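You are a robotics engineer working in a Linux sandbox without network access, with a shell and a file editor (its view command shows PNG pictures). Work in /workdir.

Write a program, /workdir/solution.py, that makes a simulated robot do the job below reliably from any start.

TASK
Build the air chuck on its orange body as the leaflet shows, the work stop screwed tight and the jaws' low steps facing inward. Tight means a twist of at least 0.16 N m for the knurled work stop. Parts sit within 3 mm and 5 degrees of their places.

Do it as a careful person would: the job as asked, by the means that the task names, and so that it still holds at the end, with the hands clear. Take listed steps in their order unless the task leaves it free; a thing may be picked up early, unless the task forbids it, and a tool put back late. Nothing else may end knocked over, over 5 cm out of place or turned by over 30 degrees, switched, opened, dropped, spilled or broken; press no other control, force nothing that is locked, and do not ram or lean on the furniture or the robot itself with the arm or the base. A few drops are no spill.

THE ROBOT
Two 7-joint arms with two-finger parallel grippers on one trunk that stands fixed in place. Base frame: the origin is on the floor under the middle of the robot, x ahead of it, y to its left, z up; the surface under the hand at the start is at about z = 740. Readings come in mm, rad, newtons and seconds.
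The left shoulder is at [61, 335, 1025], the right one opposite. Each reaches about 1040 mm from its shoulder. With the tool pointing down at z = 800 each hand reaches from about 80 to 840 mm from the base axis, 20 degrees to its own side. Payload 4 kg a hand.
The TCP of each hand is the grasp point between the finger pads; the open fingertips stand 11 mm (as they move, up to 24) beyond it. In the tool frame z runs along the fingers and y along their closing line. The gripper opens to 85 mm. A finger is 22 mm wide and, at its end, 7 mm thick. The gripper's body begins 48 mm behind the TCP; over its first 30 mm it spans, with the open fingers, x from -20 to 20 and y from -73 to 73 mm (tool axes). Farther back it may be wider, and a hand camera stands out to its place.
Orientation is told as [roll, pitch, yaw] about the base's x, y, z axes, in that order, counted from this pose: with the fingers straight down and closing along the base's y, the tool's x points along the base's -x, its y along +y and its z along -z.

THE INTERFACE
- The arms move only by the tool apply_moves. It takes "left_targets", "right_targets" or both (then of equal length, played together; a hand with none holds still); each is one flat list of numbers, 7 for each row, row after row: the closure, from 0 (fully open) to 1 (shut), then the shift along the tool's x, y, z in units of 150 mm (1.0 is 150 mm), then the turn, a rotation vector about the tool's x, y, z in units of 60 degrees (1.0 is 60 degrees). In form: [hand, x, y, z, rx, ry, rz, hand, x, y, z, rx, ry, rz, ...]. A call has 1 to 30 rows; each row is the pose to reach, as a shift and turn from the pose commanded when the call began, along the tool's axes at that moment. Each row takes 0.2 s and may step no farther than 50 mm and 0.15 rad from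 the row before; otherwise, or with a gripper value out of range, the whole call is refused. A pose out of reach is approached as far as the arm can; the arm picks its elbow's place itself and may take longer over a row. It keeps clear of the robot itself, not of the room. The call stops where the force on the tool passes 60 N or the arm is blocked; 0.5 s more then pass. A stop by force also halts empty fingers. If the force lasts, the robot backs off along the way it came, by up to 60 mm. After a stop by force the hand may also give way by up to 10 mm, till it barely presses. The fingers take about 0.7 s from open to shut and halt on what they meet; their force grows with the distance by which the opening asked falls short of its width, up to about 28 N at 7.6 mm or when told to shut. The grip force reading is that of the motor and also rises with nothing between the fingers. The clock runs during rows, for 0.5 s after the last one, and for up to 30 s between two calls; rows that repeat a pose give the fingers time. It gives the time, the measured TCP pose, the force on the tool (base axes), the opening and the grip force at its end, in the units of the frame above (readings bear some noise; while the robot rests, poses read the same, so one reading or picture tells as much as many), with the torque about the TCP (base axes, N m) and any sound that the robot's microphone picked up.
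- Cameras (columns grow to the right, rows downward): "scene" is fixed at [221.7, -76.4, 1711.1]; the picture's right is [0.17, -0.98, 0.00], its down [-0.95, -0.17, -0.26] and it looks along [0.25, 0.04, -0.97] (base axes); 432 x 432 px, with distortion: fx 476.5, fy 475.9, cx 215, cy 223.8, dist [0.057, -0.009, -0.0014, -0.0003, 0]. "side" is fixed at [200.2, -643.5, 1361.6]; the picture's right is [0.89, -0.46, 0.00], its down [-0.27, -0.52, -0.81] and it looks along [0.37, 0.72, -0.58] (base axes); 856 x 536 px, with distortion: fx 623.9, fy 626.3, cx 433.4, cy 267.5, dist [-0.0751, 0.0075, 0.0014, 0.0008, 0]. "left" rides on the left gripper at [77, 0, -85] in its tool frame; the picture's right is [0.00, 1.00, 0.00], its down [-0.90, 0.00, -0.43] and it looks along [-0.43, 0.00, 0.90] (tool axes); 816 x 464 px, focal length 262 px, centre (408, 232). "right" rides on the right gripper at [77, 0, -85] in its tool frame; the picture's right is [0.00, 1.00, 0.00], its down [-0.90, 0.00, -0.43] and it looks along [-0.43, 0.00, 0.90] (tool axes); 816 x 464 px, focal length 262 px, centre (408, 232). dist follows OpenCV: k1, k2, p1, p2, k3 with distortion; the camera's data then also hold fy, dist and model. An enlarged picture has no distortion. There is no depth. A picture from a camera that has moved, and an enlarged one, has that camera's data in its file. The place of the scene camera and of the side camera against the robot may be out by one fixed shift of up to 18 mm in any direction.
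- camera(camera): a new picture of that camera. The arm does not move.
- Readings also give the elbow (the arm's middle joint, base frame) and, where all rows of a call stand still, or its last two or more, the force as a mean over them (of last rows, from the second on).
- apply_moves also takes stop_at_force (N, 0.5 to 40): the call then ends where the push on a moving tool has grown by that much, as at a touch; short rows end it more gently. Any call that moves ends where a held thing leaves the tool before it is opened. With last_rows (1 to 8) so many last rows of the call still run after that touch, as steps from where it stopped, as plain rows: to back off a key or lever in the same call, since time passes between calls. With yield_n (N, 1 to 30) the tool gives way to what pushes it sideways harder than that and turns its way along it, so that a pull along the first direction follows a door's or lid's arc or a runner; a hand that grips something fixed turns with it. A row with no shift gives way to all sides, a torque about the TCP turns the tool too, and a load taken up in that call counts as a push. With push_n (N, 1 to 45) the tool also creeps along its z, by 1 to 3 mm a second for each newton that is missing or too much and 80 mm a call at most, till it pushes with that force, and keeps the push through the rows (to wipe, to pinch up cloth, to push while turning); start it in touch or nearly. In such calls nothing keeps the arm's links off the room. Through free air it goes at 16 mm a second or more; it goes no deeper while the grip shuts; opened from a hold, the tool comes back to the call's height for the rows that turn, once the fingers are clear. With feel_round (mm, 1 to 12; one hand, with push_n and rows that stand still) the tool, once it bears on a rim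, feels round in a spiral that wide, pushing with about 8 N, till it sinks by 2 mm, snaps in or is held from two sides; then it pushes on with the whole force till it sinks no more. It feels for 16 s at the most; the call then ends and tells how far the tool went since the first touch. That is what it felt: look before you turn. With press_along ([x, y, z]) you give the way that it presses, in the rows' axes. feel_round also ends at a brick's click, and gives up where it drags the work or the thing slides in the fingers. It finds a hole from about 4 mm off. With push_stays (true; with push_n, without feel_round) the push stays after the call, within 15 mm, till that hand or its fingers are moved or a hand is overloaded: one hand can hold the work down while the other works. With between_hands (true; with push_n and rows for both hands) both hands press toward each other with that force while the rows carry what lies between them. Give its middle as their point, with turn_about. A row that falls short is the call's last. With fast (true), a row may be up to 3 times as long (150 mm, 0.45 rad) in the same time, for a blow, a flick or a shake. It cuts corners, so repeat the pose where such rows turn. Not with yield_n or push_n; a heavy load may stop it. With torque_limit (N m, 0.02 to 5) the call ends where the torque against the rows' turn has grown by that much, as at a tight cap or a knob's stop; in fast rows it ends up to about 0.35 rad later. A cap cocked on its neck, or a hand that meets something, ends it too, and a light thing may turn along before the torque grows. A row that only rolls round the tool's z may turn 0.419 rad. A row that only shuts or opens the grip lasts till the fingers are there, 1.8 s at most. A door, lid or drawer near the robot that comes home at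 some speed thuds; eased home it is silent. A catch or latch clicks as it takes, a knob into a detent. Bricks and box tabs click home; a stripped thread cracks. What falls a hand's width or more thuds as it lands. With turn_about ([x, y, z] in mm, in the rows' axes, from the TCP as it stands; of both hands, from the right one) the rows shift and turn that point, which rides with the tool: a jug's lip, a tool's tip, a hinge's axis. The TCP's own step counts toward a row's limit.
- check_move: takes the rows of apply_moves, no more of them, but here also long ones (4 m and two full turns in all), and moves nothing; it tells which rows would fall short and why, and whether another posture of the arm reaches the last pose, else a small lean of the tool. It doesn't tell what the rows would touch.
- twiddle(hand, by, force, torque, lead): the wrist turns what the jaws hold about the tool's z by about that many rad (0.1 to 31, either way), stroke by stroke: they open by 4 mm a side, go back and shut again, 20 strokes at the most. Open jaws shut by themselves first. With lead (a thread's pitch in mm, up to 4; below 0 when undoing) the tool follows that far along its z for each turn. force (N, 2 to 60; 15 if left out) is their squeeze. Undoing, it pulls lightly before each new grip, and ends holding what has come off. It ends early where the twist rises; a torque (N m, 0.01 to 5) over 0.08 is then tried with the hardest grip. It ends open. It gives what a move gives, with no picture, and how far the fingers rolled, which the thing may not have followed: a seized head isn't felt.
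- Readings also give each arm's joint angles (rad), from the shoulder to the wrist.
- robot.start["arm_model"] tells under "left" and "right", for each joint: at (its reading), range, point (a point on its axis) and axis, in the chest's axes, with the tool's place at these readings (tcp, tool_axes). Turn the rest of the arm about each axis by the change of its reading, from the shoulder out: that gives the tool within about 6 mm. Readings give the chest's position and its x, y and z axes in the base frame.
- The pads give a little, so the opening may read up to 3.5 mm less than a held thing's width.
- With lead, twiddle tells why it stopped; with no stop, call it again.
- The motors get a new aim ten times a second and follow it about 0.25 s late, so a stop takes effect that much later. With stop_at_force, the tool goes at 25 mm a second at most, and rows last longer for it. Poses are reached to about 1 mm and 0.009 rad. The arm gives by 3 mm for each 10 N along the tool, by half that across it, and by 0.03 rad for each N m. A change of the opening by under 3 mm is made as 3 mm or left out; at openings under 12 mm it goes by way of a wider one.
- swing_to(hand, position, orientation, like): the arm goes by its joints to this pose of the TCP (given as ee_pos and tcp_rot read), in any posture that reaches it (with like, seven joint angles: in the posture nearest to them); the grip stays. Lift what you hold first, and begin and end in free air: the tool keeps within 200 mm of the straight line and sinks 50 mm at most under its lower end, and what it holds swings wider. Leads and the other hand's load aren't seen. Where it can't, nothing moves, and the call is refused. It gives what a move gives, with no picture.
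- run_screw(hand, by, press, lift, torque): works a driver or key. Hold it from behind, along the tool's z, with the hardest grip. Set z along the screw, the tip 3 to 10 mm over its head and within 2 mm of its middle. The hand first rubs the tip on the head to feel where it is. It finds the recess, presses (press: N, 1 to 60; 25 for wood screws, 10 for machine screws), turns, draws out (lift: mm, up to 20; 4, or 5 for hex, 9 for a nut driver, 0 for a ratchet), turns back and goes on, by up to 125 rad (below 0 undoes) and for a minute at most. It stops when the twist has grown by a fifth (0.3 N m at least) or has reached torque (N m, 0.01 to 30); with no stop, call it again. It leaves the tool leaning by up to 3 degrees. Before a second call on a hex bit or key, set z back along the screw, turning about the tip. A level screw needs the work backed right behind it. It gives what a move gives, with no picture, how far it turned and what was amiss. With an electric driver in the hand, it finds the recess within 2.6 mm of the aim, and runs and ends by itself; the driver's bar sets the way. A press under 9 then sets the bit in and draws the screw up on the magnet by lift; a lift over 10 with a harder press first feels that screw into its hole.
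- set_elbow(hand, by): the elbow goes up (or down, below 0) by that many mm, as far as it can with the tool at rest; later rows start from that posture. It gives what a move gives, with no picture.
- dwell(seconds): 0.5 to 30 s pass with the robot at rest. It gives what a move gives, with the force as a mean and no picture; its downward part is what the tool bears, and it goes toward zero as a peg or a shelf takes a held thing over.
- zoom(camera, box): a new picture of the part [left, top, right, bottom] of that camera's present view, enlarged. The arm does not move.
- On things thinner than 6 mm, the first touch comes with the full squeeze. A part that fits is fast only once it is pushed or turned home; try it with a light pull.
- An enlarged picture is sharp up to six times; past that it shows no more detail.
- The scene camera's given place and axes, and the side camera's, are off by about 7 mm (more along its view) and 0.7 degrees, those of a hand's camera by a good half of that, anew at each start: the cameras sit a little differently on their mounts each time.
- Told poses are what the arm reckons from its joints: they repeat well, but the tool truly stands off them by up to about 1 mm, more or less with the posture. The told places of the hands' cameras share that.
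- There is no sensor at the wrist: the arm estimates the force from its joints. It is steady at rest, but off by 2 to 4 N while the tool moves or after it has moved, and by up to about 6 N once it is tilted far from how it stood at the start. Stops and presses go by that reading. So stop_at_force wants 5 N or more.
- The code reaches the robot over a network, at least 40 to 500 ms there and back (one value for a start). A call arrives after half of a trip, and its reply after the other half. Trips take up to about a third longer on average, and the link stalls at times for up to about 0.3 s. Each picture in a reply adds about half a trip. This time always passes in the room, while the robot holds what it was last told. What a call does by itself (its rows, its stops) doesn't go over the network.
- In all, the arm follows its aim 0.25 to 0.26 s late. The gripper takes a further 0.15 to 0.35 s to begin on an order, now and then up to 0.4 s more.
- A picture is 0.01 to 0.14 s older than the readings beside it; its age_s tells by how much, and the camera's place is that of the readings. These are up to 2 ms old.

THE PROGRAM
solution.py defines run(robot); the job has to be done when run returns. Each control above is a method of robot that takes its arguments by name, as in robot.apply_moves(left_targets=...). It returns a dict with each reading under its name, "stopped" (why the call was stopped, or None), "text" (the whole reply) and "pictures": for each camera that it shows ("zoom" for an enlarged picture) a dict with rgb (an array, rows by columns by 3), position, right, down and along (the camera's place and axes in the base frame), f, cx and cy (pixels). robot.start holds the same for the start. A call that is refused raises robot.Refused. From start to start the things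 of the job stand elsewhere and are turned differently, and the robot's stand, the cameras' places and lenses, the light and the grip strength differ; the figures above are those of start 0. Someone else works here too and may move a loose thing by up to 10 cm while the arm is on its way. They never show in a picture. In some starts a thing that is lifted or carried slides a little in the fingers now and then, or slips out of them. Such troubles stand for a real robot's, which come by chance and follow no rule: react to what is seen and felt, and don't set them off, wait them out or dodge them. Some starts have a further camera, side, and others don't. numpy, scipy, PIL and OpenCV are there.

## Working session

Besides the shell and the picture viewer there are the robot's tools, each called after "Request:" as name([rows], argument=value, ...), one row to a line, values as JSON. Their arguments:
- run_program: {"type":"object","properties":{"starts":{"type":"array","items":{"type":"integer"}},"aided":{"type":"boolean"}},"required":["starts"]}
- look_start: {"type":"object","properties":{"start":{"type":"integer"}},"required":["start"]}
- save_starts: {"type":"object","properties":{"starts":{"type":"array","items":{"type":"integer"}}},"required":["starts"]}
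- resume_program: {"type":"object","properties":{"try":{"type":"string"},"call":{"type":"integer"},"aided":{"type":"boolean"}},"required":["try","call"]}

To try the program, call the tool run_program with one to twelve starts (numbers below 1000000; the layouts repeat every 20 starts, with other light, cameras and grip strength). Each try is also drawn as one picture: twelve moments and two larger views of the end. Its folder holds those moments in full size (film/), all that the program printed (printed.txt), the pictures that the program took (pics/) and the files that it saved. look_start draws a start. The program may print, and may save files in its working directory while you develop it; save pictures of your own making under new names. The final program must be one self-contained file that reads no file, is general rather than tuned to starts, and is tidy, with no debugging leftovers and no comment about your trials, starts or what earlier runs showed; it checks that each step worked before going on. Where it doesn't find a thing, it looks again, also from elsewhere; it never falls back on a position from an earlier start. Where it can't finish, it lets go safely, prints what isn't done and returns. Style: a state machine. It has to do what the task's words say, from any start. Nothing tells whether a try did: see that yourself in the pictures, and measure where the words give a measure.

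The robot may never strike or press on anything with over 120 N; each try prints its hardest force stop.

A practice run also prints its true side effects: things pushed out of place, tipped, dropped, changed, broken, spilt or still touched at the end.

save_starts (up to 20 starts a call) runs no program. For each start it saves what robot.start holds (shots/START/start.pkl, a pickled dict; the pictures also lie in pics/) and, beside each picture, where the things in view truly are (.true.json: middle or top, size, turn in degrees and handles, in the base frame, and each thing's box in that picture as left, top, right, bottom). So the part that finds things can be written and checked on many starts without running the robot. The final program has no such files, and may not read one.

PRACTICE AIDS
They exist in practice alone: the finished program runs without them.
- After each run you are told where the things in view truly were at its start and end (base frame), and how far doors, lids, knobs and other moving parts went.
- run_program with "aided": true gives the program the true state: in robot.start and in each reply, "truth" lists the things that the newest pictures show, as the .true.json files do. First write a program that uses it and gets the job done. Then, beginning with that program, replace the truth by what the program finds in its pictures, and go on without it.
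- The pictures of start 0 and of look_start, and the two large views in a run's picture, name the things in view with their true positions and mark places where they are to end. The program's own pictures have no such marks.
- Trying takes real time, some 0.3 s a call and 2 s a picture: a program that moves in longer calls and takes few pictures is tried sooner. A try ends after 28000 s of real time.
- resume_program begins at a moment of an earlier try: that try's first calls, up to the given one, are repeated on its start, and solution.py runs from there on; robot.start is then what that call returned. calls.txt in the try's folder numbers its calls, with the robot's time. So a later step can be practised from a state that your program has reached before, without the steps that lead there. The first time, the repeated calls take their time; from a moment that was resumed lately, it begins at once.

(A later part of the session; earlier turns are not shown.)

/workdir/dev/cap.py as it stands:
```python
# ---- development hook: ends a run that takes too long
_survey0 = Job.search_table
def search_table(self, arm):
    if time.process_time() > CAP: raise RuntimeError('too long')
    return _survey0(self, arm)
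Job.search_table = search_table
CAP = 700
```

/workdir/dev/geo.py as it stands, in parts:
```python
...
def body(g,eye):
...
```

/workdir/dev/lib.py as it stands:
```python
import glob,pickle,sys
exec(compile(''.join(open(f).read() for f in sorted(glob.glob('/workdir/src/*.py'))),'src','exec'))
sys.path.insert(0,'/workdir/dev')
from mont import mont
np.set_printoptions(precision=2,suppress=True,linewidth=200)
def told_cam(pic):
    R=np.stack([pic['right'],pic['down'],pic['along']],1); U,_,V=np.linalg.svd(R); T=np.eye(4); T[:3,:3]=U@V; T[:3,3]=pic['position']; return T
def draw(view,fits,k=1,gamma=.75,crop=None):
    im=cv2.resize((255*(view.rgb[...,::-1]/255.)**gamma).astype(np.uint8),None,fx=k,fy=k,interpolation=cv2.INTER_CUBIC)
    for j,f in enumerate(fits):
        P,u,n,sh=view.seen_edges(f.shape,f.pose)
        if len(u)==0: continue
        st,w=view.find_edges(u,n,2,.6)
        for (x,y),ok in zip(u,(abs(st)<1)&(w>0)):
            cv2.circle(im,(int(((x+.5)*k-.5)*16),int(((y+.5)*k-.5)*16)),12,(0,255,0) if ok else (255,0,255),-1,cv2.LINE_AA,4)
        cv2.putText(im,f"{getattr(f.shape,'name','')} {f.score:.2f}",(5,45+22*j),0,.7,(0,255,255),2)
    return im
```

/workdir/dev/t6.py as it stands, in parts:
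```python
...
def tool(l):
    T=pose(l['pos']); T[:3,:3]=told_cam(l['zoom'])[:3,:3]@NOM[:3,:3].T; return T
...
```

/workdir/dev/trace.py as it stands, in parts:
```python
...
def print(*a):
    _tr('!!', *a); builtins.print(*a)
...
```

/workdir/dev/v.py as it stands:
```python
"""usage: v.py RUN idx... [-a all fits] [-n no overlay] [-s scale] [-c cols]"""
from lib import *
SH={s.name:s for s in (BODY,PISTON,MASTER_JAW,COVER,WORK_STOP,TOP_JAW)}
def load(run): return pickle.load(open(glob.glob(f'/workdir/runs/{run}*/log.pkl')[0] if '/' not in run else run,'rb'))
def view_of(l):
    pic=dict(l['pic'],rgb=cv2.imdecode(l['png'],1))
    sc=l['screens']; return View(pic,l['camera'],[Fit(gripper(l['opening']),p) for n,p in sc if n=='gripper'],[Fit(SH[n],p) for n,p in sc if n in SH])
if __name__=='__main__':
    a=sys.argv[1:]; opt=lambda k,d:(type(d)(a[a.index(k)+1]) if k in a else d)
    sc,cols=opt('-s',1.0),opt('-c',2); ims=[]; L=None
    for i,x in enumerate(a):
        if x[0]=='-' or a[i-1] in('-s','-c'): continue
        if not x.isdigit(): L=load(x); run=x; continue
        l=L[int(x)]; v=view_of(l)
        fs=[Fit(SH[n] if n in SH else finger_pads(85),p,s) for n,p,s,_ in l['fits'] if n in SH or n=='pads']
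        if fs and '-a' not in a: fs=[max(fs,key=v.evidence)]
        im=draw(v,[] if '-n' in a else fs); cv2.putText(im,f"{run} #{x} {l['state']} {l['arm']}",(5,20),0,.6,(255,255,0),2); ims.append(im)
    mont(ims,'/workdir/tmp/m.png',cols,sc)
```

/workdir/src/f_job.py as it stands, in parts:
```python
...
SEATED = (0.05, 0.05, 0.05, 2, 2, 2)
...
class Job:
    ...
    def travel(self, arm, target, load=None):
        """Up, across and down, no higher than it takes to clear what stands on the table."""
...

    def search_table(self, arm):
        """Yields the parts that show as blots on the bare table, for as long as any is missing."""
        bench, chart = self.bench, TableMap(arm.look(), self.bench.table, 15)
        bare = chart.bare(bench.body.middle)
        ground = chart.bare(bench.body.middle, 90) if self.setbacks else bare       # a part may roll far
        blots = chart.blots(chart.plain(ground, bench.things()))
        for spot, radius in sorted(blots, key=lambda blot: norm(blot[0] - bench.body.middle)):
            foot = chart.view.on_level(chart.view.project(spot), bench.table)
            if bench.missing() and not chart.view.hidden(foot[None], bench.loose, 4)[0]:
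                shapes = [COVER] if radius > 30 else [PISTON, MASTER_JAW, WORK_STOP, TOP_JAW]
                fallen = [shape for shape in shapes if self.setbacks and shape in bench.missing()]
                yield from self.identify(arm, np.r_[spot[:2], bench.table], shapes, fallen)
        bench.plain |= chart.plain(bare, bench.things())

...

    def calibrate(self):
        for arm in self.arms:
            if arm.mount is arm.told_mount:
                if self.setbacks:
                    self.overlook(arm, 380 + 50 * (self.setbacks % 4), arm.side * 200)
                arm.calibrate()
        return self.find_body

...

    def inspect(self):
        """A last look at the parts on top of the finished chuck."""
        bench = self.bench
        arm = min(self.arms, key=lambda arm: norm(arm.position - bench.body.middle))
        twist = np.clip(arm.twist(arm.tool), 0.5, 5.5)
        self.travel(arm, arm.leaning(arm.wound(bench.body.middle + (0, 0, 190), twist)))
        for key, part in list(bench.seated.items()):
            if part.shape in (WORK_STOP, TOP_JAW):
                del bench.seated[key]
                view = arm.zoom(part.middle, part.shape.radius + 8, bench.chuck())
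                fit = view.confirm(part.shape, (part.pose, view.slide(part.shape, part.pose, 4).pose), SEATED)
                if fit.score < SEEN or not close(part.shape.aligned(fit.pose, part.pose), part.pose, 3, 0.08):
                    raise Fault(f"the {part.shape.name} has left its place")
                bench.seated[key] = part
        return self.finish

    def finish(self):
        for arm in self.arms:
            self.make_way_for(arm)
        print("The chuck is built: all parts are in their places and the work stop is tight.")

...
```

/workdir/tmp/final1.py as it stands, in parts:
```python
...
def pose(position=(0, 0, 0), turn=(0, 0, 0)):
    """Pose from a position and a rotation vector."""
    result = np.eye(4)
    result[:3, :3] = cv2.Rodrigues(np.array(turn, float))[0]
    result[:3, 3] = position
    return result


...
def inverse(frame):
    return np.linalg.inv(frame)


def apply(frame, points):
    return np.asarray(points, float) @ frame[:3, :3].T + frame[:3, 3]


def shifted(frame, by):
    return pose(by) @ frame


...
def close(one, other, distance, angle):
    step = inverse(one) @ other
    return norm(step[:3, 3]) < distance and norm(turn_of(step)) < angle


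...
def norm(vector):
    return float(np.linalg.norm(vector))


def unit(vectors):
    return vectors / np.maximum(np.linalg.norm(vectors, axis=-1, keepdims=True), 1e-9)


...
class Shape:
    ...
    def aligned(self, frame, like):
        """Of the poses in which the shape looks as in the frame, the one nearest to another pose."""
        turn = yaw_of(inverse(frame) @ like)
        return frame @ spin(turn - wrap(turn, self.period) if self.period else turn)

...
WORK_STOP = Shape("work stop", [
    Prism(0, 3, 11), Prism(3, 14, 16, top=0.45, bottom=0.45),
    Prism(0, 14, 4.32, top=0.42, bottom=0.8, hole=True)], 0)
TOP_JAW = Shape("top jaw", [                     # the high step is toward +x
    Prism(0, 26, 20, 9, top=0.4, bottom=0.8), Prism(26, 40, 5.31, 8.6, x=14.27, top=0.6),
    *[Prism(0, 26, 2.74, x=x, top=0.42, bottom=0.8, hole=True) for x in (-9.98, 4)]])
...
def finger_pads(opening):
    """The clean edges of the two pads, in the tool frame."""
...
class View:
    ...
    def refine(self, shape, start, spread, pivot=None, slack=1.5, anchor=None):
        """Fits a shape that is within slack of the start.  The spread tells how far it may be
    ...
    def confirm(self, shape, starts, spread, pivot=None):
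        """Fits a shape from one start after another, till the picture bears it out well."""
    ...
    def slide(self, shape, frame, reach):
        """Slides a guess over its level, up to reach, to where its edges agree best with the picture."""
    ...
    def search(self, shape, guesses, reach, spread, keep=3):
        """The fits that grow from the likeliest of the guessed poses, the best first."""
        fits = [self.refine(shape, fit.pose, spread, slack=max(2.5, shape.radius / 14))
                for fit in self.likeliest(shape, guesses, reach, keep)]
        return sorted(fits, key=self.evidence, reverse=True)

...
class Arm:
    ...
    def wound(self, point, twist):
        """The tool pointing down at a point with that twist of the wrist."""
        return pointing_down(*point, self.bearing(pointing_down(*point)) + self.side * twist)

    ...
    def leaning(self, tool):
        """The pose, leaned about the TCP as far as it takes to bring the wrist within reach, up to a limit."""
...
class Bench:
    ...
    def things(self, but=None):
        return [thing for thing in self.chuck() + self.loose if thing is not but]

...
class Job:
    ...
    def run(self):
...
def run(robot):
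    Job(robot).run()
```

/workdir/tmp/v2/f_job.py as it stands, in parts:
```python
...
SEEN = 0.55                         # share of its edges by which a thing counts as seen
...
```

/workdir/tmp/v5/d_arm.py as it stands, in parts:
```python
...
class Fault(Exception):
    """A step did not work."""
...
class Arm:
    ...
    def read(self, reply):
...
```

```bash
cd /workdir; python3 dev/v.py 034_start212 0 1 -c 1 -s 1.5; head -12 runs/034_start212/trace.txt | cut -c1-200; grep -E "orange body" runs/034_start212/trace.txt | cut -c1-120 | head -20; grep -h " pads " runs/0[23]*/trace.txt | awk '{print $3}' | sort | uniq -c
```

```text
   l t0.0 [ 434.3  150.8 1050.7] yaw-0.000 lean [-0.  0.] w 85.1 0.1 F [0.0, 0.0, 0.0] q [-0.02  0.33 -0.65  1.52  0.2   1.36  2.5 ] el [ 191.  340. 1425.] 
   r t0.0 [ 441.  -316.7 1079.4] yaw0.002 lean [-0.  0.] w 85.1 0.1 F [0.0, 0.0, 0.0] q [-0.88  0.58 -1.54  1.53  0.58  1.59  2.5 ] el [ 194. -510. 1381.] 
== calibrate  cpu 1
      #0 pads 0.99 ev363 [ 428.8   150.85 1059.85] yaw -0.1 tilt 0.3
      #1 pads 0.68 ev194 [ 441.21 -318.24 1092.13] yaw 0.1 tilt 0.1
== find_body  cpu 1
      #3 orange body 0.84 ev1674 [534.21 -21.34 780.61] yaw -0.2 tilt 0.4
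== survey  cpu 1
      #5 piston 0.40 ev54 [415.   -63.02 759.87] yaw -0.0 tilt 0.0
      #5 master jaw 0.96 ev505 [417.85 -69.74 760.43] yaw 95.5 tilt 0.3
      #5 work stop 0.34 ev4 [414.25 -62.62 749.07] yaw -0.0 tilt 0.0
      #5 top jaw 0.51 ev139 [415.   -59.86 762.95] yaw 95.4 tilt 0.1
      #3 orange body 0.84 ev1674 [534.21 -21.34 780.61] yaw -0.2 tilt 0.4
      #16 orange body 0.95 ev1804 [534.82 -20.89 778.73] yaw -0.2 tilt 0.4
      #17 orange body 0.95 ev1782 [534.89 -19.38 778.89] yaw -0.2 tilt 0.4
      #18 orange body 0.96 ev1811 [534.7  -19.94 783.83] yaw 0.0 tilt 0.2
      #19 orange body 0.94 ev1742 [533.99 -19.44 783.81] yaw 0.0 tilt 0.2
      #22 orange body 0.97 ev1404 [533.93 -19.76 783.72] yaw 0.0 tilt 0.1 d [-0.4  -0.08 -0.12] [-0.01 -0.02  0.01]
      #26 orange body 0.88 ev803 [534.1  -19.85 783.43] yaw 0.0 tilt 0.1 d [-0.24 -0.15 -0.41] [ 0.02 -0.01 -0.02]
      #30 orange body 0.91 ev1315 [533.85 -19.88 783.51] yaw -0.0 tilt 0.1 d [-0.5  -0.19 -0.32] [ 0.    0.02 -0.04]
      #34 orange body 0.91 ev853 [534.38 -19.66 783.58] yaw 0.0 tilt 0.1 d [ 0.04  0.03 -0.25] [ 0.01 -0.01 -0.  ]
      #38 orange body 0.84 ev354 [534.79 -20.57 778.93] yaw -0.2 tilt 0.0 d [-0.06 -0.43  0.14] [-0.   -0.01 -0.  ]
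      #40 orange body 0.86 ev355 [534.85 -20.   778.9 ] yaw -0.2 tilt 0.1 d [0.02 0.13 0.11] [ 0.01 -0.03  0.  ]
      #46 orange body 0.49 ev259 [534.16 -19.98 783.8 ] yaw 0.0 tilt 0.0 d [-0.14 -0.32 -0.03] [-0.04 -0.07  0.  ]
      #60 orange body 0.59 ev262 [534.16 -19.75 783.6 ] yaw 0.0 tilt 0.1 d [-0.18 -0.06 -0.23] [-0.01 -0.02  0.  ]
      #64 orange body 0.75 ev280 [535.06 -19.86 778.68] yaw -0.2 tilt 0.1 d [ 0.21  0.32 -0.11] [ 0.07 -0.    0.  ]
      #68 orange body 0.79 ev317 [534.9  -20.18 778.62] yaw -0.2 tilt 0.1 d [ 0.04 -0.08 -0.18] [-0.06  0.01 -0.  ]
      1 0.68
      1 0.86
      3 0.89
      2 0.90
      7 0.91
      5 0.92
      2 0.93
      3 0.94
     10 0.95
      5 0.96
      4 0.97
     12 0.98
     16 0.99
      5 1.00
```

View /workdir/tmp/m.png

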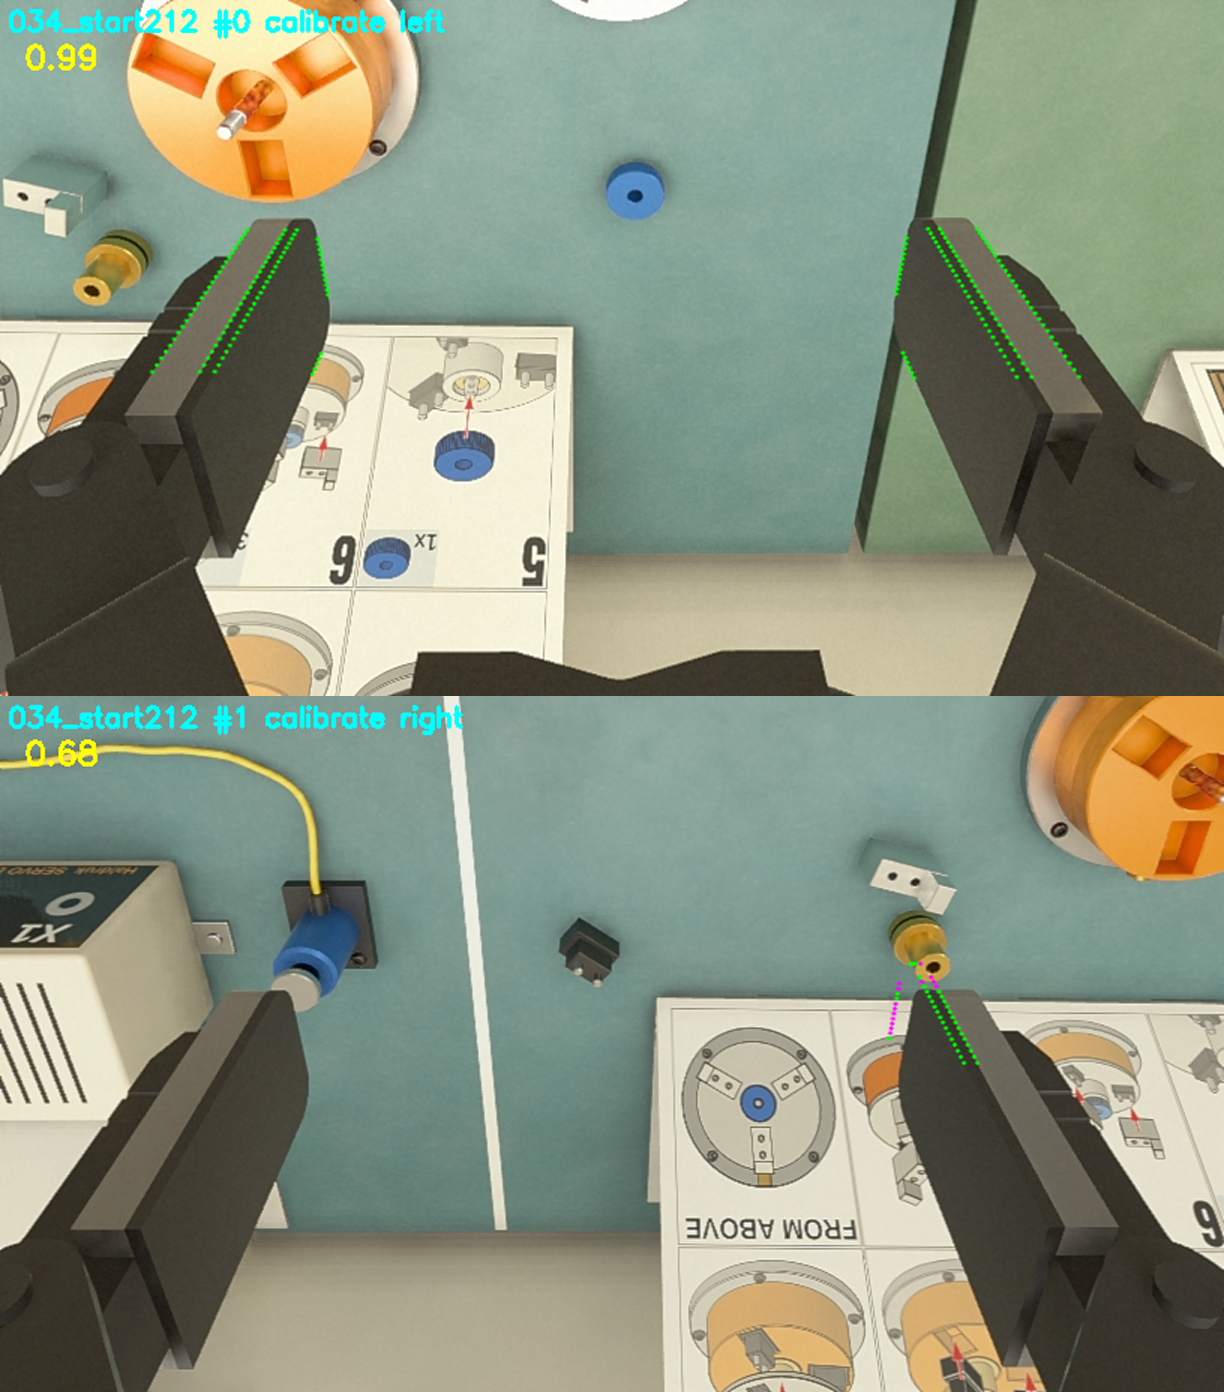

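```bash
cd /workdir; cat > dev/t19.py <<'E'
from v import *
from multiprocessing import Pool
def one(run):
    L=pickle.load(open(run,'rb')); out=[]
    for i,l in enumerate(L[:3]):
        if l['state']!='calibrate' or not l['fits']: continue
        v=view_of(l); v.screens=[]; tool=l['tool']; pads=finger_pads(l['opening']-0.2)
        rng=np.random.default_rng(i)
        res=[]
        for k in range(6):
            t=shifted(tool,rng.normal(0,3,3)*(k>0))
            sight=unit(apply(t,pads.middle)-v.eye)
            spread=(0.005,0.005,0.005,10,10,10)
            fit=v.search(pads,[shifted(t,d*sight) for d in np.arange(-16,17,4)],14,spread,keep=4)[0]
            f2=max((v.refine(pads,fit.pose@pose((0,0,a)),spread,slack=2.5) for a in (0,-2.5,2.5,-5,5,-7.5,7.5)),key=lambda f:f.score)
            res.append((fit,f2))
        best=max((f for r in res for f in r),key=lambda f:f.score)
        e1=[norm(r[0].middle-best.middle) for r in res]; e2=[norm(r[1].middle-best.middle) for r in res]
        out.append('%s %d best %.2f off %s | old max err %.2f min sc %.2f | new max err %.2f min sc %.2f'%(run.split('/')[3],i,best.score,(best.middle-apply(tool,pads.middle)).round(1),max(e1),min(r[0].score for r in res),max(e2),min(r[1].score for r in res)))
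    return out
if __name__=='__main__':
    with Pool(4) as p:
        for o in p.map(one,sorted(glob.glob('/workdir/runs/0[123]*/log.pkl'))):
            for s in o: print(s)
E
nproc; time python3 dev/t19.py > tmp/t19.txt; wc -l tmp/t19.txt; awk '{for(i=1;i<=NF;i++) if($i=="err" && $(i+1)>0.25){print; break}}' tmp/t19.txt
```

```text
2
138 tmp/t19.txt
013_start12 0 best 0.94 off [-1.7  2.1  4.1] | old max err 4.81 min sc 0.61 | new max err 0.00 min sc 0.94
013_start12 1 best 0.94 off [-0.3  3.4 -8.4] | old max err 6.28 min sc 0.64 | new max err 0.01 min sc 0.94
015_start18 0 best 0.98 off [ 0.8 -0.6  5.6] | old max err 1.83 min sc 0.61 | new max err 0.04 min sc 0.96
017_start18 0 best 0.98 off [ 0.8 -0.6  5.6] | old max err 1.83 min sc 0.61 | new max err 0.04 min sc 0.96
018_start18 0 best 0.98 off [ 0.8 -0.6  5.6] | old max err 1.83 min sc 0.60 | new max err 0.04 min sc 0.95
022_start100 0 best 0.98 off [ 6.8 -4.5  4. ] | old max err 1.81 min sc 0.66 | new max err 0.01 min sc 0.98
022_start101 0 best 0.96 off [-0.9 -3.4  7.5] | old max err 1.70 min sc 0.48 | new max err 0.01 min sc 0.95
022_start101 1 best 1.00 off [-3.6 -1.4 -4.4] | old max err 5.87 min sc 0.65 | new max err 0.00 min sc 1.00
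022_start105 0 best 0.93 off [-1.2  0.8 10.9] | old max err 1.75 min sc 0.62 | new max err 0.05 min sc 0.92
022_start109 0 best 0.98 off [-4.5  3.  -0. ] | old max err 1.59 min sc 0.60 | new max err 0.02 min sc 0.97
029_start114 0 best 0.96 off [-1.3  3.6  5.5] | old max err 1.75 min sc 0.56 | new max err 0.00 min sc 0.96
029_start114 1 best 0.98 off [ 0.8  3.4 -9.6] | old max err 6.36 min sc 0.64 | new max err 0.00 min sc 0.97
029_start115 0 best 0.99 off [ 1.4 -1.2  5. ] | old max err 3.72 min sc 0.45 | new max err 1.63 min sc 0.54
029_start118 1 best 0.98 off [-6.9  2.4  2.7] | old max err 1.96 min sc 0.80 | new max err 0.00 min sc 0.98
031_start120 0 best 0.91 off [-2.1  2.9 -4.6] | old max err 5.88 min sc 0.44 | new max err 0.01 min sc 0.91
031_start122 0 best 0.98 off [3.4 4.  0. ] | old max err 1.89 min sc 0.64 | new max err 0.01 min sc 0.98
031_start124 0 best 0.98 off [ 2.2 -4.4  5.5] | old max err 10.67 min sc 0.58 | new max err 0.00 min sc 0.97
034_start212 1 best 0.93 off [ 5.3 -1.5  8.3] | old max err 5.32 min sc 0.53 | new max err 0.01 min sc 0.93
real	1m11.882s
user	2m14.970s
sys	0m4.089s
```

```bash
cd /workdir; python3 - <<'E'
def sub(f,a,b):
    s=open(f).read(); assert s.count(a)==1,(f,a); open(f,'w').write(s.replace(a,b))
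f='src/d_arm.py'
s=open(f).read(); i=s.index('    def calibrate(self):')
s=s[:i]+'''    def calibrate(self, least):
        """Finds where the camera truly sits from the look of the open fingers.  Their long, close edges
        also suit poses that are a little off, so the neighbours of the best fit are tried as well."""
        pads, spread = finger_pads(self.opening - 0.2), (0.005, 0.005, 0.005, 10, 10, 10)
        view = self.zoom(apply(self.tool, pads.middle), 42)
        view.screens = []
        sight = unit(apply(self.tool, pads.middle) - view.eye)
        guesses = [shifted(self.tool, depth * sight) for depth in np.arange(-16, 17, 2)]
        fit = view.search(pads, guesses, 14, spread, keep=6)[0]
        for _ in range(2):
            ways = product((*self.tool[:3, :3].T, sight), (0, -1.5, 1.5, -3.5, 3.5, -6, 6))
            fit = max((view.refine(pads, shifted(fit.pose, by * way), spread, slack=2) for way, by in ways),
                      key=lambda fit: fit.score)
        if fit.score < least:
            raise Fault(f"the {self.name} camera does not show the fingers clearly")
        self.mount = shifted(self.mount, pads.middle - apply(inverse(self.tool) @ fit.pose, pads.middle))
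'''
open(f,'w').write(s)
sub('src/f_job.py',"arm.calibrate()","arm.calibrate(max(0.8 - 0.05 * self.setbacks, 0.6))")
E
cat > dev/t19.py <<'E'
from v import *
from multiprocessing import Pool
import time
class A(Arm):
    def __init__(s,v,tool,op): s.v,s.tool,s.opening,s.name,s.mount=v,tool,op,'x',np.eye(4)
    def zoom(s,*a): return s.v
def one(run):
    L=pickle.load(open(run,'rb')); out=[]
    for i,l in enumerate(L[:3]):
        if l['state']!='calibrate' or not l['fits']: continue
        v=view_of(l); tool=l['tool']; pads=finger_pads(l['opening']-0.2)
        rng=np.random.default_rng(i+int(run.split('start')[1].split('/')[0]))
        res=[]; t0=time.process_time()
        for k in range(4):
            t=shifted(tool,rng.normal(0,3.5,3)*(k>0))
            a=A(v,t,l['opening']); a.calibrate(0)
            p=t@pose(-a.mount[:3,3]); res.append(apply(p,pads.middle))
        res=np.array(res); e=np.linalg.norm(res-np.median(res,axis=0),axis=1)
        out.append('%s %d off %s err %.2f cpu %.1f'%(run.split('/')[3],i,(res[0]-apply(tool,pads.middle)).round(1),e.max(),(time.process_time()-t0)/4))
    return out
if __name__=='__main__':
    with Pool(2) as p:
        for o in p.map(one,sorted(glob.glob('/workdir/runs/0[123]*/log.pkl'))):
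            for s in o: print(s)
E
time python3 dev/t19.py > tmp/t19.txt; wc -l tmp/t19.txt; tail -2 tmp/t19.txt; awk '{for(i=1;i<=NF;i++) if($i=="err" && $(i+1)>0.1){print; break}}' tmp/t19.txt
```

```text
138 tmp/t19.txt
034_start212 0 off [-0.4  0.1 -0.6] err 0.00 cpu 0.8
034_start212 1 off [ 5.3 -1.5  8.3] err 0.01 cpu 0.8
real	3m45.712s
user	7m3.353s
sys	0m4.099s
```

```bash
cd /workdir; python3 - <<'E'
f='src/f_job.py'
s=open(f).read(); i=s.index('    def inspect(self):'); j=s.index('    def finish(self):')
s=s[:i]+'''    def inspect(self):
        """A last look at the parts on top of the finished chuck, from other sides too if need be."""
        bench = self.bench
        arm = min(self.arms, key=lambda arm: norm(arm.position - bench.body.middle))
        doubtful = [key for key, part in bench.seated.items() if part.shape in (WORK_STOP, TOP_JAW)]
        for twist in (np.clip(arm.twist(arm.tool), 0.5, 5.5), 1.5, 3.5):
            self.travel(arm, arm.leaning(arm.wound(bench.body.middle + (0, 0, 190), twist)))
            doubtful = [key for key in doubtful if not self.still_seated(arm, bench.seated[key])]
            if not doubtful:
                return self.finish
        gone = [bench.seated.pop(key).shape.name for key in doubtful]
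        raise Fault("no longer in its place: " + ", ".join(gone))

'''+s[j:]
k=s.index('    def search_table(self, arm):')
s=s[:k]+'''    def still_seated(self, arm, part):
        view = arm.zoom(part.middle, part.shape.radius + 8, self.bench.things(but=part))
        fit = view.confirm(part.shape, (part.pose, view.slide(part.shape, part.pose, 4).pose), SEATED)
        return fit.score > SEEN and close(part.shape.aligned(fit.pose, part.pose), part.pose, 3, 0.08)

'''+s[k:]
open(f,'w').write(s)
E
python3 dev/build.py dev/cap.py; awk 'length>120' src/*.py
```

```text
['aim', 'calibrate', 'carry', 'check', 'choose', 'find_body', 'finish', 'give_up', 'insert', 'inspect', 'level', 'pick', 'recover', 'release', 'screw', 'set_down', 'survey', 'unscrew']
1717 lines
```

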